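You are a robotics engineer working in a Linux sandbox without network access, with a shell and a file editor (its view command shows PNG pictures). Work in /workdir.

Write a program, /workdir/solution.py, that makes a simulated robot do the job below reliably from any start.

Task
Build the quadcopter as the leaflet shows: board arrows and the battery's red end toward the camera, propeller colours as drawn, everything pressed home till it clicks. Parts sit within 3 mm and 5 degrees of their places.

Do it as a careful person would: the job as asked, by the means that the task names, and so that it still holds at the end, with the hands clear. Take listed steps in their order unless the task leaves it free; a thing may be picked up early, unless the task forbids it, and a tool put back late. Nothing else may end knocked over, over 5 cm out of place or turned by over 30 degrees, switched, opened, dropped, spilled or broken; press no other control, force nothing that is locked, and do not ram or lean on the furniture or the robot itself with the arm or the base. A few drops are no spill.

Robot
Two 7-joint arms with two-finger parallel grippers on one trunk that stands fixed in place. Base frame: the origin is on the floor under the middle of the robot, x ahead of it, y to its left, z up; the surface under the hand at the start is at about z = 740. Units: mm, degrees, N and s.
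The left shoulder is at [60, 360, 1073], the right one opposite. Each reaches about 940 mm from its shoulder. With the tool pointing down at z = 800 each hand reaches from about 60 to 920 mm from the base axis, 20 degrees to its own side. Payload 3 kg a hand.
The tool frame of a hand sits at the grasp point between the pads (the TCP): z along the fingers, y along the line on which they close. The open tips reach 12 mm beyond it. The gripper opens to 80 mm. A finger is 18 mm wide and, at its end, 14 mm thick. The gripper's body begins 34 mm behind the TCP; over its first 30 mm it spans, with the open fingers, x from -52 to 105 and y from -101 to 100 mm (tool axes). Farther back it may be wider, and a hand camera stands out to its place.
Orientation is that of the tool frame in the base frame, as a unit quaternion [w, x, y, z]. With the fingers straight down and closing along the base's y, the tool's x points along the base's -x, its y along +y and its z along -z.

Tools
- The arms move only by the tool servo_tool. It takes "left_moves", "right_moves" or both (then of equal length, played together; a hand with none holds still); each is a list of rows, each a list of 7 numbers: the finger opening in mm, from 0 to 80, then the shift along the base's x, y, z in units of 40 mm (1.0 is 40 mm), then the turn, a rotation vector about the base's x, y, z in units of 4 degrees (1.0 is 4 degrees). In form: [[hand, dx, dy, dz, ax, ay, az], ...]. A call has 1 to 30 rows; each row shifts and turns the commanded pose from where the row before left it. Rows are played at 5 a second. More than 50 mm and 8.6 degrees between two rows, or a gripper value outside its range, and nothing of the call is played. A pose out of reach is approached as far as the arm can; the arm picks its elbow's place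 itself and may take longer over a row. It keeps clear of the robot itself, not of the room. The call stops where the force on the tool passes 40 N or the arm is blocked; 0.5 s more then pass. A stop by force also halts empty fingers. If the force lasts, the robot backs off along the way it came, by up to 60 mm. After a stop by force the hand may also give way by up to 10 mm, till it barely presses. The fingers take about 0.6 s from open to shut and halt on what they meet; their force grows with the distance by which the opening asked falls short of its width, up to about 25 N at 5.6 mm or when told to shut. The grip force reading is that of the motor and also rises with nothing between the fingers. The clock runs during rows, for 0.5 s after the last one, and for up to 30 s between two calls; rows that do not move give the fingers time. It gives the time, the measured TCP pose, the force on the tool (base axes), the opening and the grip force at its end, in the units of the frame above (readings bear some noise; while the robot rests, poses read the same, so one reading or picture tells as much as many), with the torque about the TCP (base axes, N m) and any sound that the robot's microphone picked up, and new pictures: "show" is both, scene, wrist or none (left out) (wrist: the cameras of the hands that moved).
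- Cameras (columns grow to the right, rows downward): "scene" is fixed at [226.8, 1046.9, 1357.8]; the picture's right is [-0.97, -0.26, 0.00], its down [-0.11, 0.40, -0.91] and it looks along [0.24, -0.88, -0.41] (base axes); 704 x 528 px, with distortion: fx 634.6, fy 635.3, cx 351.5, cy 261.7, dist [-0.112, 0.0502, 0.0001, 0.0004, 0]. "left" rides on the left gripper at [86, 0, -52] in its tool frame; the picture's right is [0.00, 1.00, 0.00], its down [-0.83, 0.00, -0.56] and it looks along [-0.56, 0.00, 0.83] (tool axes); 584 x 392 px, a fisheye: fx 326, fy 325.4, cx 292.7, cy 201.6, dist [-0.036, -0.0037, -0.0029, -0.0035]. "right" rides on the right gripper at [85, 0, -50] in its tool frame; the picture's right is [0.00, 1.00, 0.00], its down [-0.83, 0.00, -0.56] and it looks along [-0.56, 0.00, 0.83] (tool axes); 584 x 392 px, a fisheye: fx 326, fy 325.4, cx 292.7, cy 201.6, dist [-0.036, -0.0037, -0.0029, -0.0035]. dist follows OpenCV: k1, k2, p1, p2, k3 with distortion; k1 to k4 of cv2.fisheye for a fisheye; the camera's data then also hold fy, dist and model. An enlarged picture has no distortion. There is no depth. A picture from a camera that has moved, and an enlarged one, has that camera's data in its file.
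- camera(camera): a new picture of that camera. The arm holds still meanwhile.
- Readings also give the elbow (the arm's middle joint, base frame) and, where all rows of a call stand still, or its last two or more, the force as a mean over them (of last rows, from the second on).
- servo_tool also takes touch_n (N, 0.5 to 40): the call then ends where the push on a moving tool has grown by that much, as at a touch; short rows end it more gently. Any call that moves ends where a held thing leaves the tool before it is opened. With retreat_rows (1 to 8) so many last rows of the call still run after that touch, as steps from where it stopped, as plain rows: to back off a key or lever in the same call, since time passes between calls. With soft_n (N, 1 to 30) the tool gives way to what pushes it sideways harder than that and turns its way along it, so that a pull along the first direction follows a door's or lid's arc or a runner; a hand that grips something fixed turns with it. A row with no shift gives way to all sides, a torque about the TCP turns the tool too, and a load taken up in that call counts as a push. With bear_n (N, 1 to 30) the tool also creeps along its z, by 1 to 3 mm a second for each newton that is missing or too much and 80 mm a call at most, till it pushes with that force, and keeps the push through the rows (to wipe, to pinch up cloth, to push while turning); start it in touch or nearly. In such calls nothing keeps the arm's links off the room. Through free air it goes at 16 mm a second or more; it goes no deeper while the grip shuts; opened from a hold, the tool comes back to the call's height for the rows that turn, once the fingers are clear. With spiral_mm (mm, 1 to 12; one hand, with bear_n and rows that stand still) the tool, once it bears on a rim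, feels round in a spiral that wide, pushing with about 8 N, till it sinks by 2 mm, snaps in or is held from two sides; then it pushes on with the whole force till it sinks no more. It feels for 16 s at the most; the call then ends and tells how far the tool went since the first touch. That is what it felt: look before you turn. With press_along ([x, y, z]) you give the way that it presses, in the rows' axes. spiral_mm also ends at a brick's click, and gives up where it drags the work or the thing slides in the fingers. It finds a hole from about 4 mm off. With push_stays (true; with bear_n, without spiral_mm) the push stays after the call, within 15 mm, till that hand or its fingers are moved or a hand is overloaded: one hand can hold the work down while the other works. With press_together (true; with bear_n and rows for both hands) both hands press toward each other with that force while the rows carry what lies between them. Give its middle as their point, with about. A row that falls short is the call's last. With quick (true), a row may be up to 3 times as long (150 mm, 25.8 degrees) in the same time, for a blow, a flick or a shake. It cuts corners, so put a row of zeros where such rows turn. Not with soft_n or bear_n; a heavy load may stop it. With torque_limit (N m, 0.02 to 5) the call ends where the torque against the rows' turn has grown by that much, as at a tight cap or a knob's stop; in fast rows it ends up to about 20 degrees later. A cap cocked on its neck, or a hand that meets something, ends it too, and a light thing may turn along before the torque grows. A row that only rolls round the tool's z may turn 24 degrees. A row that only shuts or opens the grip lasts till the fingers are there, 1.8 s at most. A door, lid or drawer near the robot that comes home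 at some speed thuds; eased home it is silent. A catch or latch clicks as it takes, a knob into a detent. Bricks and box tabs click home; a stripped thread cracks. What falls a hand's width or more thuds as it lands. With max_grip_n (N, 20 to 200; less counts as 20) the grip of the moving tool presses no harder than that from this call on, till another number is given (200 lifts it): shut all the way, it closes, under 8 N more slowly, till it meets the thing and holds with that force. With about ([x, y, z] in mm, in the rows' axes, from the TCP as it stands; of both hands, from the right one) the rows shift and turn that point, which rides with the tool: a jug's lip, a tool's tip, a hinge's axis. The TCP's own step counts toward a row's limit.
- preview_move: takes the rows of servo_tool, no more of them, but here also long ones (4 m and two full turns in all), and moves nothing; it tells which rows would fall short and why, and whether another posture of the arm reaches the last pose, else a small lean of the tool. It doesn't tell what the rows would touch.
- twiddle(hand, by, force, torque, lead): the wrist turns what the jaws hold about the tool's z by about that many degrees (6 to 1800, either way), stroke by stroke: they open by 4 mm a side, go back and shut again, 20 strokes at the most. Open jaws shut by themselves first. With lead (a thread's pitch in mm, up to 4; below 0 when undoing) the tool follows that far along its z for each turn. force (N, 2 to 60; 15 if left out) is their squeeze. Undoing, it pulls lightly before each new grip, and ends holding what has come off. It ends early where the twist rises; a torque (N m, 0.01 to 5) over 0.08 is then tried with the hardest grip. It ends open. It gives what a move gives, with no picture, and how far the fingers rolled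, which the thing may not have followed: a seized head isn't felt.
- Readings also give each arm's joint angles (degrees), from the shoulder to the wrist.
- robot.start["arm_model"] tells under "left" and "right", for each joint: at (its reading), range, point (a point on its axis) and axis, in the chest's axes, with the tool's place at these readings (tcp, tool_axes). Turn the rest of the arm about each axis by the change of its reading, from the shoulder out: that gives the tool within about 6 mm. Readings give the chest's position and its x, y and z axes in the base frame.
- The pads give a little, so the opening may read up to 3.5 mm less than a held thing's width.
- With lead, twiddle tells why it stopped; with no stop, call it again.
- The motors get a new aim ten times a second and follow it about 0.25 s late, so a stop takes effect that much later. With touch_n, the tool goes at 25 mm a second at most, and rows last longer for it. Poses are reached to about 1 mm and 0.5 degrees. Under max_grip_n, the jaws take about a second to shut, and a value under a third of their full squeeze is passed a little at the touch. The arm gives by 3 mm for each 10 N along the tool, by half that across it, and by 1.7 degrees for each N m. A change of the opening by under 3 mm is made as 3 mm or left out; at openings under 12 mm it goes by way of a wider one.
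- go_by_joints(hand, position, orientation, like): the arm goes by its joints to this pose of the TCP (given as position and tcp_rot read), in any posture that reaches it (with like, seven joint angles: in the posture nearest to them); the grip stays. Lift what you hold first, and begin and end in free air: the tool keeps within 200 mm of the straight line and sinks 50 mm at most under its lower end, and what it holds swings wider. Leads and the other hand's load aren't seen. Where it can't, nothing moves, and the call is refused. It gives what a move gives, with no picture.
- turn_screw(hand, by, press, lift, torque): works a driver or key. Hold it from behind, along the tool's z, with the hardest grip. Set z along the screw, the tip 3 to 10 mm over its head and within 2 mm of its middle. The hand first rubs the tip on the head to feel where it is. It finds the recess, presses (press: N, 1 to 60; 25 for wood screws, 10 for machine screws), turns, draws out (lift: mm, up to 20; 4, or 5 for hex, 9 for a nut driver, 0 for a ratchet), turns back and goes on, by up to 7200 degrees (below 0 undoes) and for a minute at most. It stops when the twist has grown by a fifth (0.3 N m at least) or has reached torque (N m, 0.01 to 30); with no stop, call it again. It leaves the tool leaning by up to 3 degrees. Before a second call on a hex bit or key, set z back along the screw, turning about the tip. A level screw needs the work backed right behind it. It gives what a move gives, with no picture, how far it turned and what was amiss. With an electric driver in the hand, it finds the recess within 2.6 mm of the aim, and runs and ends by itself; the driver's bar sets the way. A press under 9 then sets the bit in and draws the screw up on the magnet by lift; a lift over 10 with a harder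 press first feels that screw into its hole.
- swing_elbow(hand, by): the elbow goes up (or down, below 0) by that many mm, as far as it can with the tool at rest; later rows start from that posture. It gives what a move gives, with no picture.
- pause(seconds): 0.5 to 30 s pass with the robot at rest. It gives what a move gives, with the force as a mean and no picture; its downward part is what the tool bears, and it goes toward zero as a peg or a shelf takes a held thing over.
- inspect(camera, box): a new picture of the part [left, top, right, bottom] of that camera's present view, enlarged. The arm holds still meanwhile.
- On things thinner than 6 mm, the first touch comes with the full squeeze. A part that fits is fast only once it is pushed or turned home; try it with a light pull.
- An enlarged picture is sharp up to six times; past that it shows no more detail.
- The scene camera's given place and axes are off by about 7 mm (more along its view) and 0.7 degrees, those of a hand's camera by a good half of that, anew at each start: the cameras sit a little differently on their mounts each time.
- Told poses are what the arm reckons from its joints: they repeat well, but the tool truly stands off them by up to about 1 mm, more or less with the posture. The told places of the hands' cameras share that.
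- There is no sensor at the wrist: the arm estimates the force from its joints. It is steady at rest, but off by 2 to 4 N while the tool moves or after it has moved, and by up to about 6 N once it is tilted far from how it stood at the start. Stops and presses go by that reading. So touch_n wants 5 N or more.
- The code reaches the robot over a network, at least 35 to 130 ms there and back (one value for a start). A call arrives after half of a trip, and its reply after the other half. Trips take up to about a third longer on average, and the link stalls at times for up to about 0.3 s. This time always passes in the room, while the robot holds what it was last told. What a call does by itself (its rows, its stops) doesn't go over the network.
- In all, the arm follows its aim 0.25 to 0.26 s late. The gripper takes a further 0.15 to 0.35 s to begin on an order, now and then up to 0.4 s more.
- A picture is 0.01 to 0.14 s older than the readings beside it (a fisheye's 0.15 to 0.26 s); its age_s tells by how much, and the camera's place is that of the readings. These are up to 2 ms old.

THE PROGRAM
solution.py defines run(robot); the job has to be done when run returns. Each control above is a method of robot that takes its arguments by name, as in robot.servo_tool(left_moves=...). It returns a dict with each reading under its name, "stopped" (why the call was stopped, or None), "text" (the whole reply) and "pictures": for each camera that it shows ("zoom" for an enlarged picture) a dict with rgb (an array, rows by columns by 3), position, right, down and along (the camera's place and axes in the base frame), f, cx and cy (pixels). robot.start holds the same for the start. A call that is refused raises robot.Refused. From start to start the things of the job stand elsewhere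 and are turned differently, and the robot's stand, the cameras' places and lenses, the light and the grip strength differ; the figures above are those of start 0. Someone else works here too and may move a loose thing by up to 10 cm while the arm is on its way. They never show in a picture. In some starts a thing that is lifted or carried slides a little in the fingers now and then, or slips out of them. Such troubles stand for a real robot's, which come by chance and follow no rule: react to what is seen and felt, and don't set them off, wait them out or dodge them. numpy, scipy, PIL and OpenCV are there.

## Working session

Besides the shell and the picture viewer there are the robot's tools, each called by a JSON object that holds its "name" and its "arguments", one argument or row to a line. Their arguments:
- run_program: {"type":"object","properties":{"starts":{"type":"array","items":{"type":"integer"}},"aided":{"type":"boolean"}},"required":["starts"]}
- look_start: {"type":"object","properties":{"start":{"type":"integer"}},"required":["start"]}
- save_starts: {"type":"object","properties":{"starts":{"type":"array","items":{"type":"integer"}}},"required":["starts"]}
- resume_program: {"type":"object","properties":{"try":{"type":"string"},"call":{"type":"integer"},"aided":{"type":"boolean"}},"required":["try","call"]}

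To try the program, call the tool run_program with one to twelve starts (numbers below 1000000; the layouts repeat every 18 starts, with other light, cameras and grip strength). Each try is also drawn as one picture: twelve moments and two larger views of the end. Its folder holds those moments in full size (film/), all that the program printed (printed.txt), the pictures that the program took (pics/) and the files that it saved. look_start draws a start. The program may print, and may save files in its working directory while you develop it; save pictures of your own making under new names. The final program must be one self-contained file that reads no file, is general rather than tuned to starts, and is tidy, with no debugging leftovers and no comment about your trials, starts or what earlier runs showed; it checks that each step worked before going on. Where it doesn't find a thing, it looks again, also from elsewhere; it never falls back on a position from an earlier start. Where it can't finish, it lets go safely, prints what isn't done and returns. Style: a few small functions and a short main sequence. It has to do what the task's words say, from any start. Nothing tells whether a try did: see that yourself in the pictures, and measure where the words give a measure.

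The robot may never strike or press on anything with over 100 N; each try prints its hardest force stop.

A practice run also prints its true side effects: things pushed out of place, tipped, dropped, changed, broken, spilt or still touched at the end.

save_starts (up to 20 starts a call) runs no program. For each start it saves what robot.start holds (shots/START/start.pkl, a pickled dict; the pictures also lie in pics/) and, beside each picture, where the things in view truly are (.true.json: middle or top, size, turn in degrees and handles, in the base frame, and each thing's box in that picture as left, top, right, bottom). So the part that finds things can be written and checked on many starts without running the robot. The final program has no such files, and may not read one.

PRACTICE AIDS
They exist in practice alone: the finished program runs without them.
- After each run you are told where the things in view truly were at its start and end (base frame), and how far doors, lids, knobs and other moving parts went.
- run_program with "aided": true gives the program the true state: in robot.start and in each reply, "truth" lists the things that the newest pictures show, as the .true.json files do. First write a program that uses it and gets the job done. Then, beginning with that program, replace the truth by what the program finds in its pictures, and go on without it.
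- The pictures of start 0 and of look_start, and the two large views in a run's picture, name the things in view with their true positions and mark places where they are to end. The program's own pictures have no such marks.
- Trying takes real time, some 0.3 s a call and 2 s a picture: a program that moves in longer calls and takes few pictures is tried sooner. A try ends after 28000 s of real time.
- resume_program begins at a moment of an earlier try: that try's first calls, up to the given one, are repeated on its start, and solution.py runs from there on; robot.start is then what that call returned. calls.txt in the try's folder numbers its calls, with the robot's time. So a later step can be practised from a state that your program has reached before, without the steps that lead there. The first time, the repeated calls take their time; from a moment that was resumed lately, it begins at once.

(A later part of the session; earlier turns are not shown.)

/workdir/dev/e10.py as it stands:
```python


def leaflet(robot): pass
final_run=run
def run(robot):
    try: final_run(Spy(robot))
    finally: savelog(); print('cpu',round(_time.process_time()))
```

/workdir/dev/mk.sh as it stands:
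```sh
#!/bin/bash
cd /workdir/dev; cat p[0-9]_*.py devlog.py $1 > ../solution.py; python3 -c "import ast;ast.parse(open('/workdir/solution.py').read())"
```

View /workdir/runs/051_start2014/film.png

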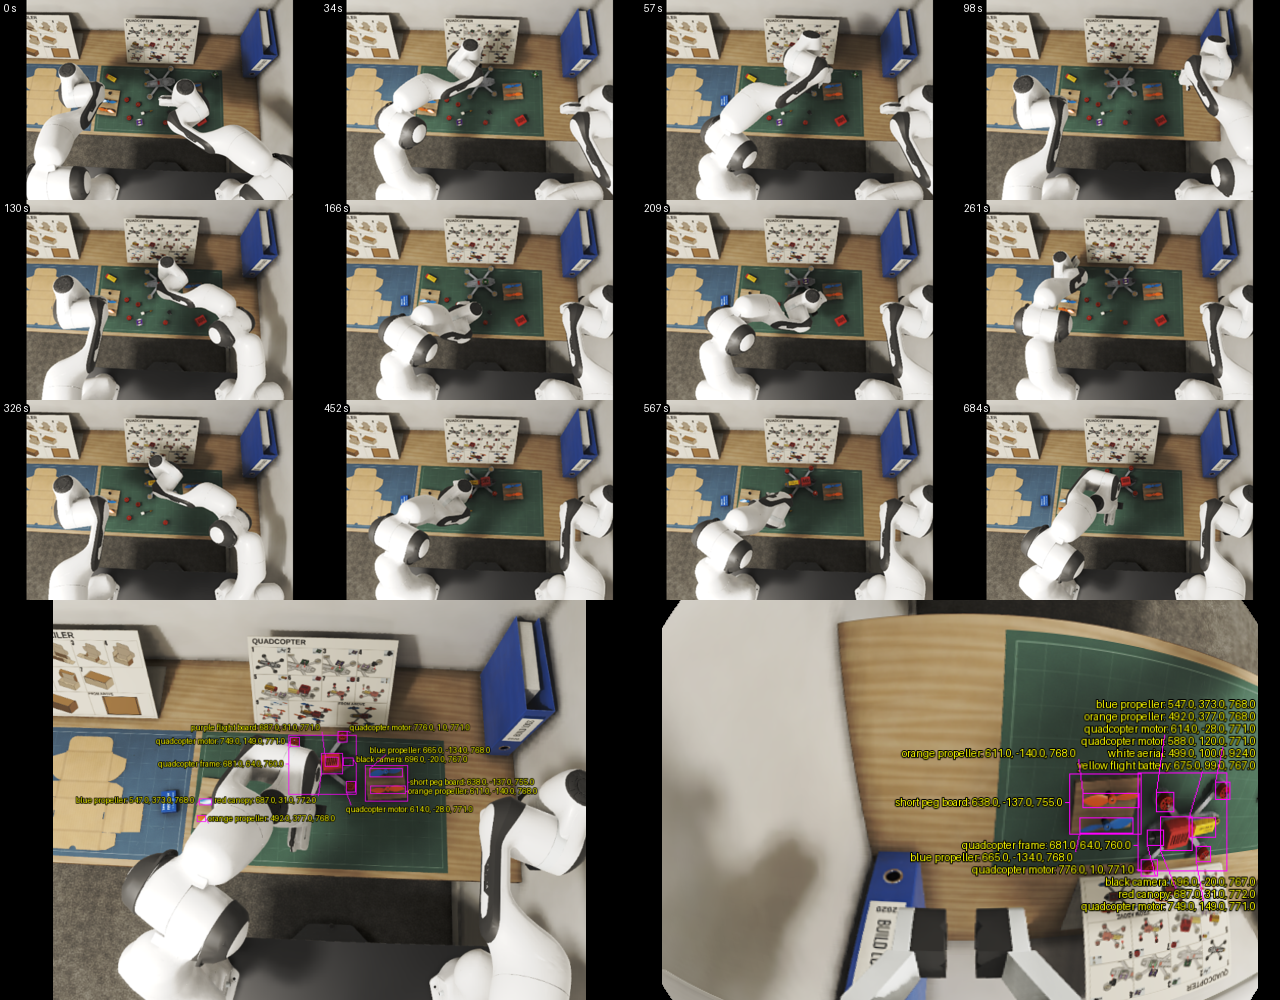

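```bash
cd /workdir/dev; cat p4_arm.py; cat p5_room.py
```

```text
# ---------------------------------------------------------------- the arms

GIVE = 0.6                # mm by which the aim runs ahead of a pressing hand for each newton
TOOL = pose(pitch=180)    # A hand's pose is that of its TCP with z up the fingers and x away from the camera.


def camera_pose(picture):
    T = shift(picture["position"])
    T[:3, :3] = Rotation.from_matrix(np.c_[picture["right"], picture["down"], picture["along"]]).as_matrix()
    return T


class Linkage:
    """The geometry of an arm: what it can reach, and how its joints follow the hand."""

    def __init__(self, start, side):
        model, chest = start["arm_model"][side], np.array(start["chest position"])
        self.sign, self.zero, self.range = 1 if side == "left" else -1, np.array(model["at"]), np.array(model["range"])
        self.pivots, self.axes = model["point"] + chest, unit(np.array(model["axis"]))
        self.tcp = shift(model["tcp"] + chest)
        self.tcp[:3, :3] = np.transpose(model["tool_axes"])
        self.shoulder, self.rest = self.pivots[0], pose(430, 380 * self.sign, 1130)
        self.upper, self.fore = np.linalg.norm(self.pivots[[3, 4]] - self.pivots[[0, 3]], axis=1)

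    def posture(self, T):
        """With the elbow up: the reach to spare, the wrist's bend and roll, and the places of wrist and elbow."""
        up = T[:3, 2]
        knuckle = T[:3, 3] + 207 * up
        forearm = unit((knuckle - self.shoulder) * [1, 1, 0])
        for _ in range(5):
            out = unit(forearm - up * (forearm @ up))
            wrist = knuckle - 88 * out
            span = np.linalg.norm(wrist - self.shoulder)
            ahead = (wrist - self.shoulder) / span
            over = unit([0, 0, 1] - ahead * ahead[2])
            dip = np.arccos(min((self.fore ** 2 + span ** 2 - self.upper ** 2) / (2 * self.fore * span), 1))
            forearm = ahead * np.cos(dip + 0.211) - over * np.sin(dip + 0.211)
        elbow = wrist - self.fore * (ahead * np.cos(dip) - over * np.sin(dip))
        bend = angle(forearm, -up) * np.sign(out[:2] @ ahead[:2])
        roll = self.sign * np.degrees(np.arctan2(np.cross(out, T[:3, 0]) @ up, out @ T[:3, 0]))
        return self.upper + self.fore - span, bend, (roll + 225) % 360 - 225, wrist, elbow

    def ease(self, T):
        """How far the pose is inside the arm's limits and clear of the other, parked hand; below 0 it is not."""
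        spare, bend, roll, _, _ = self.posture(T)
        knuckle = apply(T, 207 * UP)[:2]
        crossing = min(np.linalg.norm(knuckle - self.rest[:2, 3] * [1, -1]) - 220, knuckle @ [0.6, self.sign])
        return min(spare - 2, 470 - spare, crossing, 3 * min(bend - 11, 150 - bend, 111 - roll, roll + 201))

    def coordinates(self, T):
        """x, y, z, yaw, pitch and roll, the yaw counted the way round that the wrist can go."""
        yaw, roll, pitch = Rotation.from_matrix(T[:3, :3]).as_euler("ZXY", degrees=True)
        _, _, turn, wrist, _ = self.posture(T)
        near = heading(wrist - self.shoulder) + self.sign * turn
        return np.array([*T[:3, 3], near + (yaw - near + 180) % 360 - 180, pitch, roll])

    def between(self, a, b, stride, turn=7.0):
        a, b = self.coordinates(a), self.coordinates(b)
        count = int(max(np.linalg.norm((b - a)[:3]) / stride, np.abs(b - a)[3:].sum() / turn)) + 1
        return [pose(*(a + (b - a) * k / count)) for k in range(1, count + 1)]

    def skeleton(self, joints):
        """The hand's pose, the elbow's place and the Jacobian (m, radians) at these joint angles."""
        T, pivots, axes = np.eye(4), [], []
        for pivot, axis, turn in zip(self.pivots, self.axes, np.radians(joints - self.zero)):
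            pivots.append(apply(T, pivot))
            axes.append(T[:3, :3] @ axis)
            T = T @ shift(pivot) @ twist([0, 0, 0, *axis * turn]) @ shift(-pivot)
        T = T @ self.tcp @ TOOL
        return T, pivots[3], np.c_[np.cross(axes, T[:3, 3] - pivots) / 1000, axes].T

    def follow(self, joints, goal, swing=0.0):
        """The joint angles after a short step to a pose, and after a swing of the elbow by a few degrees."""
        for wish in (swing, 0):
            T, _, jacobian = self.skeleton(joints)
            free = np.radians([0, 0, wish, 0, 0, 0, 0])
            error = np.r_[(goal - T)[:3, 3] / 1000, untwist(goal @ inv(T))[3:]] - jacobian @ free
            step = free + jacobian.T @ np.linalg.solve(jacobian @ jacobian.T + 1e-4 * np.eye(6), error)
            joints = np.clip(joints + np.degrees(step), *self.range.T)
        return joints

    def safe_steps(self, joints, path, room):
        """How many of the poses it can follow before the elbow strays, or passes the room that it has to its
        side, or a joint nears its stop."""
        for count, T in enumerate(path):
            joints = self.follow(joints, T)
            elbow = self.skeleton(joints)[1]
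            if (self.sign * elbow[1] > room or np.linalg.norm(elbow - self.posture(T)[4]) > 170
                    or np.min((joints[:, None] - self.range) * [1, -1]) < 1.5):
                return count
        return len(path)

    def swings(self, joints, T):
        """Series of postures that swing the elbow farther and farther while the hand stays at its pose."""
        for swing in (-8, 8):
            series = [joints]
            for _ in range(9):
                series = series + [reduce(lambda q, _: self.follow(q, T, swing), range(3), series[-1])]
                yield series[1:]


class Arm(Linkage):
    """One arm of the robot: where it is, where it was told to be, and its camera."""

    def __init__(self, robot, side):
        super().__init__(robot.start, side)
        self.robot, self.side, self.sounds = robot, side, ""
        self.read(robot.start)
        self.aim, self.home, self.opening, self.strained, self.room = self.T, self.joints, 80.0, False, 405.0
        self.lens = {key: value for key, value in robot.start["pictures"][side].items() if key != "rgb"}
        self.mount, self.correction = inv(self.T) @ camera_pose(self.lens), np.eye(4)
        self.calibrated, self.clarity = False, 0.82

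    def read(self, reply):
        self.T = shift(reply[self.side + "_position"])
        self.T[:3, :3] = Rotation.from_quat(np.roll(reply[self.side + "_tcp_rot"], -1)).as_matrix() @ TOOL[:3, :3]
        self.width, self.joints = reply[self.side + "_grip_width"], np.array(reply[self.side + "_joint angles"])
        self.force = np.array(reply[self.side + "_wrist_force"])  #dev
        self.sounds += str(reply.get("heard") or "")

    def play(self, path, opening=None, **limits):
        """Goes through the poses, one row each.  Tells whether nothing stopped it."""
        self.opening = self.opening if opening is None else min(float(opening), 80.0)
        while path:
            path = self.between(self.aim, path[0], 46, 8.4)[:-1] + path
            poses, path = [self.aim] + path[:30], path[30:]
            rows = [[self.opening, *((b - a)[:3, 3] / 40).tolist(), *(np.degrees(untwist(b @ inv(a))[3:]) / 4).tolist()]
                    for a, b in zip(poses, poses[1:])]
            reply = self.robot.servo_tool(**{self.side + "_moves": rows}, **limits)
            self.read(reply)
            miss, moved = untwist(inv(poses[-1]) @ self.T), np.any(np.abs(rows)[:, 1:] > 1e-6)
            tell(self, reply, miss, limits)  #dev
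            if reply["stopped"] or "bear_n" in limits:
                self.aim, self.strained = self.T, "bear_n" in limits
                return False
            trust = 0 if limits or not moved else 1 if self.strained or np.linalg.norm(miss[:3]) > 4 else 0.35
            self.aim, self.strained = poses[-1] @ twist(trust * miss), self.strained and not moved
        return True

    def move(self, *goals, stride=40.0, **options):
        """Goes through the poses in straight lines, and comes to rest."""
        path = [self.aim]
        for goal in goals:
            path += self.between(path[-1], goal, stride)
        return self.play(path[1:] + path[-1:], **options)

    def settle(self, goal):
        """Goes to a pose nearby, and once more while it stands off sideways."""
        for _ in range(3):
            if not self.move(goal, stride=15, **({"touch_n": 9} if goal[2, 3] < self.T[2, 3] - 3 else {})):
                return False
            if np.linalg.norm((self.T - goal)[:2, 3]) < 0.5:
                break
        return True

    def grip(self, opening):
        self.move(opening=opening)

    def press(self, force):
        """Presses down.  The push leans toward the shoulder, because the loaded arm strays outward."""
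        way = unit(0.3 * unit((self.shoulder - self.T[:3, 3]) * [1, 1, 0]) - [0, 0, 1])
        if force <= 30:
            self.play([self.aim] * 7, bear_n=force, press_along=way.tolist())
            self.aim = shift(GIVE * force * way) @ self.T
        else:
            self.move(pose(z=1) @ self.T, stride=6)
            self.move(shift(17 * way) @ self.aim, stride=0.6, touch_n=force)

    def bear(self, force=7, motion=pose()):
        """Bears down lightly, which takes a held part past a rub, or moves what lies under the hand along."""
        path = self.between(self.aim, motion @ self.aim, 3.1, 2.5)
        self.play([self.aim] * 6 + path, bear_n=force, press_along=[0, 0, -1])

    def feel(self):
        """Feels round in a small spiral for the hole that the held part has missed."""
        self.play([self.aim] * 3, bear_n=7, spiral_mm=3, press_along=[0, 0, -1])

    def clicked(self):
        """Whether something has snapped in, and not popped out again, since the sounds were last cleared."""
        return self.sounds.rfind("snap") > self.sounds.rfind("pop")

    def swing(self, T, series):
        """Takes a pose in one posture after the other of a series."""
        position, turn = T[:3, 3].tolist(), np.roll(Rotation.from_matrix((T @ TOOL)[:3, :3]).as_quat(), 1).tolist()
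        try:
            for joints in series[::-2][::-1]:
                self.read(self.robot.go_by_joints(hand=self.side, position=position, orientation=turn, like=joints.tolist()))
                trace("swing", self.side, joints, self.joints, self.T[:3, 3] - position)  #dev
        except self.robot.Refused:
            trace("swing refused")  #dev
            self.read(self.robot.swing_elbow(hand=self.side, by=300))
        self.aim = self.T

    def untwine(self):
        """If the arm has twisted itself, brings it back to its usual posture, well over the table."""
        if np.abs(self.joints[[0, 2, 4]]).max() > 100 or self.joints[5] < 0:
            trace("UNTWINE", self.side, desc(self.T), self.joints)  #dev
            self.move(pose(z=max(0, TABLE + 200 - self.aim[2, 3])) @ self.aim)
            self.swing(pose(500, 200 * self.sign, TABLE + 220), [self.home])

    def view(self, blockers=()):
        """The camera's view as it stands, without a picture."""
        return View(np.zeros((392, 584, 3), np.uint8), self.lens, self.T @ self.mount @ self.correction, blockers)

    def picture(self, points=None, blockers=()):
        """A new picture; with points, enlarged to show just them."""
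        if points is None:
            picture = self.robot.camera(camera=self.side)["pictures"][self.side]
        else:
            pixels = np.clip(self.view().project(points), 0, [584, 392])
            middle = np.clip((pixels.min(0) + pixels.max(0)) / 2, 35, [549, 357])
            half = np.maximum(np.ptp(pixels, axis=0) / 2, 35)
            box = np.r_[np.maximum(middle - half, 0), np.minimum(middle + half, [584, 392])]
            picture = self.robot.inspect(camera=self.side, box=[int(v) for v in box])["pictures"]["zoom"]
        told = camera_pose(picture)
        self.T = told @ inv(self.mount)
        return View(picture["rgb"], picture, told @ self.correction,
                    [(hand_shape(self.width), self.T), *blockers], self.clarity)

    def facing(self, point, yaw, pitch, distance):
        """The pose from which the camera looks straight at a point."""
        T = pose(yaw=yaw, pitch=pitch)
        return shift(point - apply(T @ self.mount, [0, 0, distance])) @ T

# ---------------------------------------------------------------- keeping clear of things

def sheet(x, y, z, step=4.0):
    """Points on a box given by its (low, high) ranges: its underside and its four sides."""
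    axes = [np.linspace(low, high, int((high - low) / step) + 2) for low, high in (x, y, z)]
    grid = np.stack(np.meshgrid(*axes), -1).reshape(-1, 3)
    return grid[np.isin(grid[:, 0], x) | np.isin(grid[:, 1], y) | (grid[:, 2] == z[0])]


FINGER = np.vstack([sheet((-9, 9), (0, 15), (-9, 6), 3), sheet((-6.5, 6.5), (0, 15), (-12, -11), 3),
                    sheet((-11, 11), (4, 22), (8, 14)), sheet((-12, 12), (0, 29), (20, 30))])
BODY = np.vstack([sheet((-22, 22), (-104, 104), (31, 40), 8), sheet((-34, 34), (-106, 106), (55, 110), 14),
                  sheet((24, 55), (-17, 17), (38, 78), 8), sheet((-92, -72), (-17, 17), (31, 40), 8),
                  sheet((-108, -30), (-17, 17), (46, 76), 8), sheet((-50, 50), (-85, 85), (110, 160), 25),
                  sheet((-55, 55), (-55, 55), (160, 290), 28)])
PLAY = 11    # how much wider than a part the fingers open
JOINT = lathe([(35, -50), (55, -28), (62, 0)], corners=10)


def hand_points(opening):
    finger = FINGER + [0, opening / 2, 0]
    return np.vstack([finger, finger * [1, -1, 1], BODY])


def arm_points(arm, T, *riders):
    """Points on the forearm, and those that ride on the hand, for a pose of the hand."""
    wrist, elbow = arm.posture(T)[3:]
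    return np.vstack([apply(T, np.vstack(riders))] + [JOINT + wrist + (elbow - wrist) * k for k in (0, 0.2, 0.4)])


class Relief:
    """The height of whatever stands on the table, in cells of 1 mm, and the (arm, pose) pairs that went wrong."""

    def __init__(self, ground, solids, flops):
        heights = np.full(EXTENT, TABLE, np.float32)
        for solid in sorted(solids, key=lambda solid: solid[:, 2].max()):
            footprint = cv2.convexHull(np.round(solid[:, 1::-1] - CORNER[::-1]).astype(np.int32))
            cv2.fillConvexPoly(heights, footprint, float(solid[:, 2].max()))
        heights = np.maximum(heights, ground)
        self.heights = {margin: cv2.dilate(heights, np.ones((2 * margin + 1,) * 2, np.uint8)) for margin in (1, 6)}
        self.flops, self.costs = flops, {}

    def under(self, points, margin=1):
        cells = np.clip(np.round(points[..., :2] - CORNER).astype(int), 0, np.array(EXTENT) - 1)
        return self.heights[margin][cells[..., 0], cells[..., 1]]

    def clearance(self, points, margin=1):
        """How far the points could sink before one of them comes within the margin of something."""
        return np.min(points[:, 2] - self.under(points, margin))

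    def cost(self, arm, T, width):
        """How awkward a pose of the hand round something so wide is; infinite where the arm can't take it."""
        key = arm.side, width, *np.round(T[:3] * [50, 50, 50, 2]).ravel()
        if key not in self.costs:
            self.costs[key], ease = np.inf, min(arm.ease(T), arm.ease(pose(z=50) @ T))
            points = arm_points(arm, T, hand_points(width), hand_points(min(width + PLAY, 80))) if ease > 0 else None
            if ease > 0 and self.clearance(points) > 0.2:
                flops = sum(other is arm and np.linalg.norm(untwist(inv(flop) @ T) * [1, 1, 0.3, 60, 60, 60]) < 30
                            for other, flop in self.flops)
                self.costs[key] = (lean_cost(T) + max(0, 30 - ease) + 12 * (self.clearance(points, 6) < 0.2)
                                   + 0.04 * abs(arm.posture(T)[2] + 45) + 100 * flops)
        return self.costs[key]


def lean_cost(T):
    return 0.03 * np.degrees(np.arccos(min(T[2, 2], 1))) ** 2


def solids_at(shape, T):
    return [apply(T, solid) for solid in shape.solids + shape.lines]


def assembly(parts):
    """The shape of the frame with these (kind, seat) pairs on it."""
    return Shape(FRAME.shape.solids + [apply(seat, solid) for kind, seat in parts for solid in kind.shape.solids],
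                 FRAME.shape.lines + [apply(seat, line) for kind, seat in parts for line in kind.shape.lines], 1.5)


class Piece:
    """A loose part and where it lies; rests holds its way of lying where that is none of the usual ones."""

    def __init__(self, kind, T, rests=None):
        self.kind, self.T, self.rests = kind, T, rests


class Bench:
    """What is known of the table: the frame with the parts in it, the loose pieces, and what else stands there."""

    def __init__(self, arms):
        self.arms, self.frame, self.built = arms, None, FRAME.shape
        self.fitted, self.loose, self.held, self.tried, self.pressed = [], [], None, None, True
        self.mat, self.ground, self.flops, self.examined = None, TABLE, [], []

    def steps(self):
        """The leaflet's steps that are still to do, each with its open (kind, seat) pairs."""
        done = [(kind, *seat[:3, 3].round()) for kind, seat in self.fitted]
        steps = [[(kind, seat) for kind, seat in step if (kind, *seat[:3, 3].round()) not in done] for step in STEPS]
        return [step for step in steps if step]

    def missing(self, kind):
        wanted = sum(other is kind for step in self.steps() for other, _ in step)
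        return wanted - sum(piece.kind is kind for piece in self.loose)

    def record(self, fitted):
        """Notes which parts sit in the frame; one that was just added is still to be pressed home."""
        self.pressed, self.fitted, self.built = len(fitted) < len(self.fitted), fitted, assembly(fitted)
        self.tried, self.flops = None, []

    def clicked(self):
        return any(arm.clicked() for arm in self.arms)

    def relief(self, without=None):
        solids = [] if self.frame is None else solids_at(self.built, self.frame)
        for piece in self.loose:
            solids += solids_at(piece.kind.shape, piece.T) if piece is not without else []
        return Relief(self.ground, solids, self.flops)

    def covers(self, point):
        """Whether the frame stands over this point of the table."""
        below = apply(inv(self.frame), [point]) * [1, 1, 0]
        return self.built.hides(below, below[0] + 500 * UP)[0]

    def claimed(self, point, colour):
        """Whether a known part that shows this colour lies at this point."""
        known = [(piece.kind, piece.T) for piece in self.loose] + [(kind, self.frame @ T) for kind, T in self.fitted]
        return any(np.linalg.norm((apply(T, kind.patch[:3]) - point)[:2]) < kind.patch[3] + 8
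                   for kind, T in known if colour in (kind.colour, "black", "white"))
```

```bash
cd /workdir/dev; cat p6_plan.py; cat devlog.py; cat res.sh; sed -n 335,388p ../runs/051_start2014/calls.txt
```

```text
# ---------------------------------------------------------------- planning grasps and ways

TILTS = (0, 12, -12, 21, -21, 27, -27, 33, 40)


class Grasp:
    """An arm's hold on a piece: the hand's pose in the piece's own frame (G), and the width between the pads."""

    def __init__(self, arm, piece, G, width):
        self.arm, self.piece, self.G, self.width = arm, piece, G, width

    def cost(self, relief, T):
        return relief.cost(self.arm, T @ self.G, self.width)

    def load(self):
        """The piece's corners in the hand's frame."""
        return apply(inv(self.G), self.piece.kind.shape.points)


def grasps(arms, piece, holds, skew=0, lift=0, aside=0):
    """The ways to take a piece by these holds, the upright ones first.  With a skew the fingers close at a slant,
    with a lift they take it higher up, and aside moves them off its middle."""
    for tilt, (point, line, width, tip), side in itertools.product(TILTS, holds, (1, -1)):
        line, drop = side * piece.T[:3, :3] @ line, 9 * np.abs(pose(pitch=tilt)[2, :3]).sum()
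        span = (width + 18 * np.sin(np.radians(abs(skew)))) / np.cos(np.radians(skew))
        if abs(line[2]) < 0.7 and span < 74:
            hold = pose(*apply(piece.T, point), heading(line) - 90, roll=np.degrees(np.arcsin(line[2])))
            near = apply(inv(hold) @ piece.T, piece.kind.shape.points)
            heights = near[np.linalg.norm(near[:, :2], axis=1) < width / 2 + 20, 2]
            rise = max(0, heights.min() + tip + drop, heights.max() - 28) + lift
            if not lift or rise - drop < min(heights.max() - 3.5, width / 6):
                hand = hold @ pose(aside, 0, rise, skew, tilt) @ pose(z=3)
                yield from (Grasp(arm, piece, inv(piece.T) @ hand, span) for arm in arms)


def cheapest(options, count):
    """The first few of some (cost, ...) tuples, without those that can't be done."""
    return sorted((option for option in options if option[0] < np.inf), key=lambda option: option[0])[:count]


def any_grasps(bench, relief, piece):
    """(cost, grasp) pairs for just moving a piece; in a tight place, poorer ones."""
    for skew, lift, aside in [(0, 0, 0), (0, 3, 0), (0, 0, 5), (12, 0, 0), (0, 7, 0), (0, 3, 5), (24, 0, 0), (12, 3, 5),
                              (0, 12, 0), (24, 3, 0), (24, 7, 0)]:
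        options = cheapest(((grasp.cost(relief, piece.T) + extra, grasp)
                            for holds, extra in ((piece.kind.holds, 0), (piece.kind.spare, 25))
                            for turn, offset in itertools.product({skew, -skew}, {aside, -aside})
                            for grasp in grasps(bench.arms, piece, holds, turn, lift, offset)), 80)
        if options:
            break
    return options


def best_turn(bench, relief, grasp, seat):
    """The cost and the seat, turned the way that suits the hand best.  A propeller can be pushed round later,
    and the aerial's head should not hide its plug from the camera."""
    kind = grasp.piece.kind
    blind = kind is AERIAL and np.linalg.norm((grasp.G @ grasp.arm.mount)[:2, 3]) < 35
    return min(((grasp.cost(relief, bench.frame @ seat @ pose(yaw=turn)) + 30 * (turn not in kind.turns) + 80 * blind,
                 seat @ pose(yaw=turn))
                for turn in (ROUND if kind in PROPELLERS else kind.turns)), key=lambda option: option[0])


def plan_direct(bench, piece, seat):
    """The cheapest (cost, grasp, seat) that brings a piece to its seat in one go."""
    relief, best = bench.relief(piece), (np.inf, None, seat)
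    for grasp in grasps(bench.arms, piece, piece.kind.holds):
        if lean_cost(piece.T @ grasp.G) < best[0] and grasp.cost(relief, piece.T) < best[0]:
            cost, turned = best_turn(bench, relief, grasp, seat)
            best = min(best, (cost + grasp.cost(relief, piece.T), grasp, turned), key=lambda option: option[0])
    return best


def free_spots(bench, relief, radius):
    """Bare places on the mat, those that both hands reach best first."""
    spots = sorted(itertools.product(range(380, 740, 30), range(-330, 340, 30)), key=lambda s: np.hypot(s[0] - 480, s[1]))
    disc = np.vstack([ring(r, TABLE + 1) for r in np.linspace(0, radius, 9)])
    return [spot for spot in spots if relief.clearance(disc + [*spot, 0], 6) > 0
            and np.mean(bench.mat[tuple(np.int32((disc[:, :2] + spot - CORNER).T / 2))]) > 0.9]


def laid_at(piece, spot, yaw):
    """The piece's pose when it is moved to a spot on the table and turned."""
    middle, floor = apply(piece.T, piece.kind.shape.middle), apply(piece.T, piece.kind.shape.corners)[:, 2].min()
    return pose(*spot, TABLE, yaw) @ pose(*-middle[:2], -floor) @ piece.T


def plan_relay(bench, piece, seat):
    """The cheapest (cost, grasp, pose) that puts a piece down where it can then be taken for its seat."""
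    relief, kind, best = bench.relief(piece), piece.kind, (np.inf, None, None)
    firsts = any_grasps(bench, relief, piece)[:10]
    seconds = cheapest(((best_turn(bench, relief, grasp, seat)[0], grasp)
                        for grasp in grasps(bench.arms, piece, kind.holds)), 10)
    for count, spot in enumerate(free_spots(bench, relief, kind.shape.radius + 18) if firsts and seconds else []):
        for yaw in range(0, 360, 30):
            T = laid_at(piece, spot, yaw)
            onward = min(cost + grasp.cost(relief, T) for cost, grasp in seconds) + 20
            if onward < best[0]:
                best = min(best, *((onward + cost + grasp.cost(relief, T), grasp, T) for cost, grasp in firsts),
                           key=lambda option: option[0])
        if count > 3 and best[0] < np.inf:
            break
    return best


def plan_righting(bench, piece):
    """The cheapest (cost, grasp, pose) that lets a tipped piece fall back into its usual way of lying, or else
    onto a side from which that can be done."""
    relief, kind, swings, plans = bench.relief(piece), piece.kind, [], []
    hands = [pose(pitch=tilt) for tilt in range(-72, 91, 3)] + [pose(roll=tilt) for tilt in (-40, -30, 30, 40)]
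    for cost, grasp in any_grasps(bench, relief, piece):
        load, fingers = grasp.load(), hand_points(grasp.width + PLAY)
        for hand in hands:
            lean, low = kind.lean(hand @ inv(grasp.G)), apply(hand, load)[:, 2].min()
            fall = max(0, low - apply(hand, fingers)[:, 2].min() + 4) if hand[2, 2] < 0.9 else 0
            outcome = 0.7 * lean if lean < kind.topple else 130 + abs(lean - 86)
            swings.append((0.3 * cost + 0.05 * lean_cost(hand) + outcome + 2 * fall,
                           grasp, pose(z=TABLE + fall - low) @ hand))
    spots = [(spot, crowded) for crowded, margin in ((0, 45), (6, 30), (12, 12))
             for spot in free_spots(bench, relief, kind.shape.radius + margin)[:16:2]]
    for cost, grasp, hand in cheapest(swings, 8):
        for (spot, crowded), yaw in itertools.product(spots, range(0, 360, 30)):
            T = pose(*spot, 0, yaw) @ hand
            rise = max(0, 0.5 - relief.clearance(apply(T, hand_points(grasp.width + PLAY)), 6))
            extra = relief.cost(grasp.arm, pose(z=rise) @ T, grasp.width) - lean_cost(T)
            plans.append((cost + crowded + rise + 0.5 * extra, grasp, pose(z=rise) @ T @ inv(grasp.G)))
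    return min(plans + [(np.inf, None, None)], key=lambda plan: plan[0])


def tip_poses(bench, top, step, tilts):
    """(arm, pose) pairs in which the finger tips stand on a point."""
    for arm, tilt, yaw in itertools.product(bench.arms, tilts, range(0, 360, step)):
        yield arm, pose(*top, heading(bench.frame[:3, 0]) + yaw, tilt) @ pose(-5 * np.sign(tilt), 0, 12)


def detour(arm, T):
    return np.linalg.norm((T - arm.T)[:3, 3]) / 10 + np.linalg.norm(untwist(inv(T) @ arm.T)[3:]) * 15


def plan_sweep(bench, kind, seat, turn):
    """The cheapest (cost, arm, path) on which the shut finger tips push a propeller back by a turn to its seat."""
    relief, place, options = bench.relief(), bench.frame @ seat, []
    blades = apply(place, kind.shape.points)
    for radius, blade, yaw, tilt in itertools.product((50, 36), (0, 180), range(0, 360, 30), TILTS[:4]):
        hand = pose(yaw=heading(place[:3, 0]) + yaw, pitch=tilt)
        track = apply(place, ring(radius, 8, corners=360) * [1, np.sign(turn), 1])
        arc = [shift(point) @ hand for point in track[blade:blade + 180]]
        end = next(k for k, T in enumerate(arc) if np.abs(apply(inv(T), blades)[:, :2] / [9, 14]).max(1).min() > 1)
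        path = arc[end:end + int(abs(turn) + 1100 / radius):4][::-1]
        options += [(np.mean([relief.cost(arm, T, 0) for T in path[::3] + path[-1:]]) + detour(arm, path[0]) + 50 - radius,
                     arm, path) for arm in bench.arms]
    return min(options, key=lambda option: option[0])


def plan_press(bench, kind, seat):
    """The cheapest (cost, arm, pose of the hand) for pressing on a fitted part."""
    relief, options = bench.relief(), []
    for arm, T in tip_poses(bench, apply(bench.frame @ seat, [0, 0, kind.top]), 15, TILTS[:5]):
        options.append((relief.cost(arm, pose(z=2) @ T, 12) + lean_cost(T) + detour(arm, T), arm, T))
    return min(options, key=lambda option: option[0])


def ways_out(relief, piece):
    """(cost, motions) pairs for sliding and turning a piece on the table; the motions lead there step by step."""
    shape = piece.kind.shape
    points, middle = apply(piece.T, shape.points), apply(piece.T, shape.middle)
    disc = np.vstack([ring(shape.radius + margin, 0) for margin in (-10, 5, 20, 35)])
    for slide, turn in itertools.product(np.r_[ring(36, 0, corners=24), ring(70, 0, corners=24)], (0, -25, 25, -50, 50)):
        motions = [pose(*middle + share * slide, share * turn) @ shift(-middle) for share in (0.25, 0.5, 0.75, 1)]
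        rubs = np.mean([relief.under(apply(M, points)) > points[:, 2] + 1 for M in motions])
        end = middle + slide
        visits = sum(np.linalg.norm(T[:2, 3] - end[:2]) < 25 for _, T in relief.flops)
        yield (700 * rubs + 150 * np.mean(relief.under(disc + end) > TABLE) + np.linalg.norm(end[:2] - [520, 0]) / 6
               + 60 * visits + abs(turn) / 8, motions)


def plan_drag(bench, piece):
    """The cheapest (cost, arm, start, end) for drawing a piece into the open under the finger tips."""
    relief, shape, best = bench.relief(piece), piece.kind.shape, (np.inf, None, None, None)
    points, ways = apply(piece.T, shape.points), cheapest(ways_out(relief, piece), 60)
    sides = np.diag(np.ptp(shape.corners, axis=0))
    for offset in np.r_[[[0, 0, 0]], 0.3 * sides, -0.3 * sides, 0.42 * sides[:1], -0.42 * sides[:1]]:
        spot = apply(piece.T, shape.middle + offset)
        top = np.max(points[np.linalg.norm((points - spot)[:, :2], axis=1) < 9, 2], initial=spot[2])
        starts = cheapest(((relief.cost(arm, T, 0) + np.linalg.norm(offset), arm, T)
                           for arm, T in tip_poses(bench, [*spot[:2], top], 15, (0, 12, 22, -20, 45))), 20)
        for (cost, arm, T), (extra, motions) in itertools.product(starts, ways):
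            if cost + extra < best[0]:
                total = cost + extra + np.mean([relief.cost(arm, M @ T, 0) for M in motions])
                best = min(best, (total, arm, T, motions[-1] @ T), key=lambda option: option[0])
    return best


def way_over(arm, relief, stops, riders, gap):
    """Poses in short steps through the stops, raised where need be to stay the gap over everything."""
    path = stops[:1] + [T for a, b in zip(stops, stops[1:]) for T in arm.between(a, b, 11, 2.8)]
    clouds = [arm_points(arm, T, *riders) for T in path]
    room = np.array([max(relief.clearance(cloud, 6), relief.clearance(cloud) - 50) for cloud in clouds])
    room = np.minimum(room, [cloud[:, 2].min() - TABLE - 24 for cloud in clouds])
    level, index = np.array([T[2, 3] for T in path]), np.arange(len(path))
    apart = np.maximum(np.abs(index - index[:, None]) - 2, 0)
    heights = np.max(np.minimum(level + np.maximum(gap - room, 0), 1200) - 9 * apart, 1)
    return [shift([0, 0, max(0, high - low)]) @ T for T, high, low in zip(path, heights, level)]


def walk(arm, path, opening):
    """Follows a path in free air.  Where the elbow would stray too far it is swung back first, or else the
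    arm feels its way."""
    for lead in (4, 3, 2, 1, 0):
        count = arm.safe_steps(arm.joints, path, arm.room)
        if count == len(path):
            return arm.play(path, opening)
        if not arm.play(path[:max(count - lead, 0)], opening):
            return False
        path = path[max(count - lead, 0):]
        series = max(arm.swings(arm.joints, arm.aim), key=lambda series: (
            arm.safe_steps(series[-1], [arm.aim] + path, arm.room - 10), -abs(series[-1][2])))
        if arm.safe_steps(series[-1], [arm.aim] + path, arm.room) > arm.safe_steps(arm.joints, path, arm.room) + 1:
            trace("walk", arm.side, count, len(path), len(series), desc(arm.aim), arm.joints, series[-1])  #dev
            arm.swing(arm.T, series)
    trace("UNSAFE", arm.side, arm.safe_steps(arm.joints, path, arm.room), arm.safe_steps(arm.joints, path, 999), len(path), desc(arm.aim), desc(path[-1]), arm.joints)  #dev
    cramped = arm.safe_steps(arm.joints, path, arm.room) < arm.safe_steps(arm.joints, path, np.inf)
    return arm.play(path, opening, **({"touch_n": 15} if cramped else {}))


def travel(arm, relief, goal, load=None, opening=None):
    """Brings the hand to a pose in free air, low with a load."""
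    arm.untwine()
    riders = [hand_points(max(arm.width, opening or 0))] + ([] if load is None else [load])
    gap, pace, ways = (25, 3, []) if load is None else (12, 2, [])
    for pull, upright in ((0, False), (0.3, False), (0.6, False), (0.1, True)):
        ends = [pose(*arm.coordinates(T)[:4]) if upright else T for T in (arm.aim, goal)]
        inner = [pose(*pull * ([440, 60 * arm.sign] - T[:2, 3])) @ T for T in ends if pull]
        path = way_over(arm, relief, [arm.aim, *inner, goal], riders, gap)
        ways.append((max(T[2, 3] for T in path) + 80 * (pull + upright) - 20 * min(0, *map(arm.ease, path)), path))
    path = min(ways, key=lambda way: way[0])[1]
    path = arm.between(arm.aim, path[0], 11 * pace) + path[pace::pace] + path[-1:] + arm.between(path[-1], goal, 11 * pace)
    if not walk(arm, path + [goal], opening):
        raise Astray("the hand was stopped on its way", arm.T[:3, 3])
    if 4 < np.linalg.norm((arm.T - goal)[:3, 3]) < 25:
        arm.move(goal, stride=10)
    if np.linalg.norm(untwist(inv(goal) @ arm.T) * [1, 1, 1, 60, 60, 60]) > 15:
        relief.flops.append((arm, goal))
        raise Astray("the hand does not get there", goal[:3, 3])


# ---- development logging
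import pickle as _pk, time as _time
np.set_printoptions(precision=2, suppress=True, linewidth=170)
DEBUG=False; LOG=[]; SPY=[None]
def desc(T): return np.r_[T[:3,3],Rotation.from_matrix(T[:3,:3]).as_euler('ZXY',degrees=True)[[0,2,1]]]
class Spy:
    def __init__(s,r): s._r=r; s.start=r.start; s.Refused=r.Refused; s.n=0; s.truth={}; s.clock=0; s.note(r.start); SPY[0]=s
    def note(s,rep):
        if rep.get('truth'): s.truth=rep['truth']
        s.clock=rep.get('clock',s.clock)
    def __getattr__(s,name):
        f=getattr(s._r,name)
        def g(**k):
            rep=f(**k); s.n+=1; s.note(rep)
            return rep
        return g
def trace(*a):
    if SPY[0] is None: return print(*a)
    with open('trace.txt','a') as f: print(f'[{SPY[0].n:3d} {SPY[0].clock:5.0f}s]',*a,file=f)
def tell(arm,reply,miss,limits):
    ref=getattr(arm,'ref',None)
    if reply['stopped'] or reply.get('heard') or 'bear_n' in limits or ref is not None or np.linalg.norm(miss[:3])>2:
        extra=[l for l in reply['text'].split('\n') if not l.startswith(('left','right','chest','clock','stops so far'))]
        trace('   ',arm.side[0],{k:v for k,v in limits.items() if k!='press_along'},'d',(arm.T-ref)[:3,3] if ref is not None else '', 'miss',miss[:3],'F',arm.force,'w',arm.width,extra)
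def note(tag,view,support,T,start,arm,**k):
    if tag!='survey': trace('  ',tag,round(support,2),'' if T is None else desc(T) if start is T else desc(inv(start)@T))
    LOG.append(dict(tag=tag,n=SPY[0].n,png=cv2.imencode('.jpg',view.rgb,[cv2.IMWRITE_JPEG_QUALITY,97])[1],lens={a:b for a,b in view.lens.items() if a!='rgb'},T=view.T,fit=T,start=start,support=support,hand=arm.T,width=arm.width,side=arm.side,clarity=view.clarity,**k))
def savelog(): _pk.dump(LOG,open('log.pkl','wb'))
def from_truth(bench,things):
    K={'green':GREEN,'purple':PURPLE,'black':CAMERA,'yellow':BATTERY,'red':CANOPY,'white':AERIAL,'orange':ORANGE,'blue':BLUE}
    for t in things:
        n=t['name']; x,y,z=t['centre']
        if 'frame' in n: bench.frame=pose(x,y,740,t['yaw'])@pose(4); continue
        k=MOTOR if n=='quadcopter motor' else K.get(n.split()[0])
        if k is None or 'peg' in n or 'leaflet' in n: continue
        T=pose(x,y,round(t['foot_top_z'][0]),t['yaw'])
        if k is CAMERA: T=T@pose(-5.5)
        if k is AERIAL: T=pose(x,y,747.2,t["yaw"]-97,85.3)@pose(z=-35.1)
        bench.loose.append(Piece(k,T))
def shot_truth(s):
    import json; T={}
    for c in ['scene','left','right']:
        for t in json.load(open(f'/workdir/shots/{s}/pics/000_{c}.true.json'))['things']: T[(t['name'],tuple(t['centre']))]=t
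    return list(T.values())
MOST=4
def save_state(b):
    A=[{k:v for k,v in a.__dict__.items() if k!='robot'} for a in b.arms]
    _pk.dump(dict(arms=A,frame=b.frame,fitted=[(k.name,S) for k,S in b.fitted],loose=[(p.kind.name,p.T,p.rests) for p in b.loose],mat=np.packbits(b.mat),ground=cv2.imencode('.png',np.uint16(b.ground))[1]),open(f'state_{SPY[0].n}.pkl','wb'))
def load_state(robot,path):
    d=_pk.load(open(path,'rb')); K={k.name:k for k in KINDS}; arms=[]
    for a in d['arms']: arm=Arm.__new__(Arm); arm.__dict__.update(a); arm.robot=robot; arm.clarity=a.get('clarity',1.0); arm.home=a.get('home',np.array([20.7*arm.sign,-3.9,5.5*arm.sign,127.3,0.5,56.6,26.0])); arm.rest=pose(430,380*arm.sign,1130); arms.append(arm)
    b=Bench(arms); b.frame=d['frame']; b.loose=[Piece(K[n],*r) for n,*r in d['loose']]; b.mat=np.unpackbits(d['mat'])[:550*850].reshape(550,850)>0; b.ground=np.float32(cv2.imdecode(d['ground'],-1))
    b.record([(K[n],S) for n,S in d['fitted']]); b.pressed=True
    return b
#!/bin/bash
# res.sh RUN CALL [patience] [parts]: build a solution that goes on from a saved state
cat > e11.py <<F


class Enough(BaseException): pass
_advance=advance
def run(robot):
    global advance
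    robot=Spy(robot); robot.n=$2; b=load_state(robot,'/workdir/runs/$1/state_$2.pkl'); goal=len(b.fitted)+${4:-99}
    for step in STEPS: step[:]=[p for p in step if any(k is p[0] for k in [k for k,_ in b.fitted]+[q.kind for q in b.loose])]
    def advance(bench):
        if len(bench.fitted)>=goal: raise Enough()
        _advance(bench)
    try:
        with suppress(Enough): build(b,${3:-1})
        finish(b)
    finally: savelog()
F
./mk.sh e11.py
335 504.0 s servo_tool
336 505.6 s servo_tool
337 511.4 s servo_tool
338 511.4 s inspect
339 511.6 s inspect
340 513.7 s servo_tool
341 513.8 s inspect
342 514.0 s inspect
343 515.7 s servo_tool
344 516.7 s servo_tool
345 517.7 s servo_tool
346 519.5 s servo_tool
347 521.5 s servo_tool
348 538.3 s servo_tool
349 538.4 s inspect
350 541.2 s servo_tool
351 543.0 s servo_tool
352 543.1 s inspect
353 544.1 s inspect
354 546.5 s servo_tool
355 546.6 s inspect
356 548.6 s servo_tool
357 550.6 s servo_tool
358 552.6 s servo_tool
359 553.8 s servo_tool
360 555.4 s servo_tool
361 555.5 s inspect
362 563.9 s servo_tool
363 566.7 s servo_tool
364 566.8 s inspect
365 568.5 s servo_tool
366 569.5 s servo_tool
367 570.5 s servo_tool
368 572.5 s servo_tool
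369 574.0 s servo_tool
370 575.4 s servo_tool
371 577.0 s servo_tool
372 584.1 s servo_tool
373 586.8 s servo_tool
374 587.9 s go_by_joints
375 588.9 s go_by_joints
376 590.2 s go_by_joints
377 591.2 s go_by_joints
378 592.0 s servo_tool
379 592.9 s go_by_joints
380 594.5 s servo_tool
381 595.6 s go_by_joints
382 596.6 s servo_tool
383 598.1 s servo_tool
384 599.5 s servo_tool
385 600.5 s servo_tool
386 601.5 s swing_elbow
387 602.9 s servo_tool
388 603.7 s servo_tool
```

```bash
cd /workdir/dev; ./mk.sh e10.py; cat det.sh brief.sh odd.sh
```

```text
#!/bin/bash
# det.sh RUN a b : detailed but short trace
awk -F'[][ ]+' -v a=$2 -v b=$3 '$2>=a && $2<=b' /workdir/runs/$1*/trace.txt | grep -vE "^\[[ 0-9]+s\] +[lr] \{\} d .* \[\]$" | sed -E 's/\[.stopped in row [0-9]+ \([a-z ]*\): (.{0,38}).*/\1/; s/miss \[[^]]*\]//; s/(\.[0-9])[0-9]/\1/g; s/  +/ /g; s/\[ /[/g; s/ [0-9]+s\]/]/; s/ \[\]$//' | cut -c1-140
#!/bin/bash
# one line for each step of a run, and all that went wrong
for r in "$@"; do echo "## $r"; cat /workdir/runs/$r*/trace.txt | ./sq.sh | awk '
/== /{if(s)print s; s=$0; n=0; next}
/TROUBLE|UNSAFE|leant|left the tool|blocked|refused|40 N|thud|pop|crack/{print s; s="   !! "$0; next}
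/stop.*touch/&&/touch_n.: 6/{split($0,a,"d \\["); split(a[2],b,"]"); split(b[1],c," "); s=s" |"c[3]; next}
/spiral/{split($0,a,"d \\["); split(a[2],b,"]"); s=s" @"b[1]}
/snap/{match($0,/_n.: [0-9]+/); s=s" snap"substr($0,RSTART+5,RLENGTH-5); next}
/result/{s=s" => "$(NF-2)" "$(NF-1); next}
END{print s}' | sed -E 's/ \[[-0-9. ]*\]( \[[-0-9. ]*\])//' | cut -c1-170; done
#!/bin/bash
# the recoveries of a run
grep -E "==|TROUBLE|odd|result|UNSAFE|thud|40 N|blocked|refused|piece |load |took" /workdir/runs/$1*/trace.txt | awk -F'[][ ]+' -v a=${2:-0} -v b=${3:-99999} '$2>=a && $2<=b' | sed -E 's/([0-9][0-9]|[ [-][1-9])\.[0-9]*([] ])/\1\2/g; s/  +/ /g; s/\[ /[/g; s/-0([] ])/0\1/g; s/ [0-9]+s\]/]/' | uniq | cut -c1-150
```

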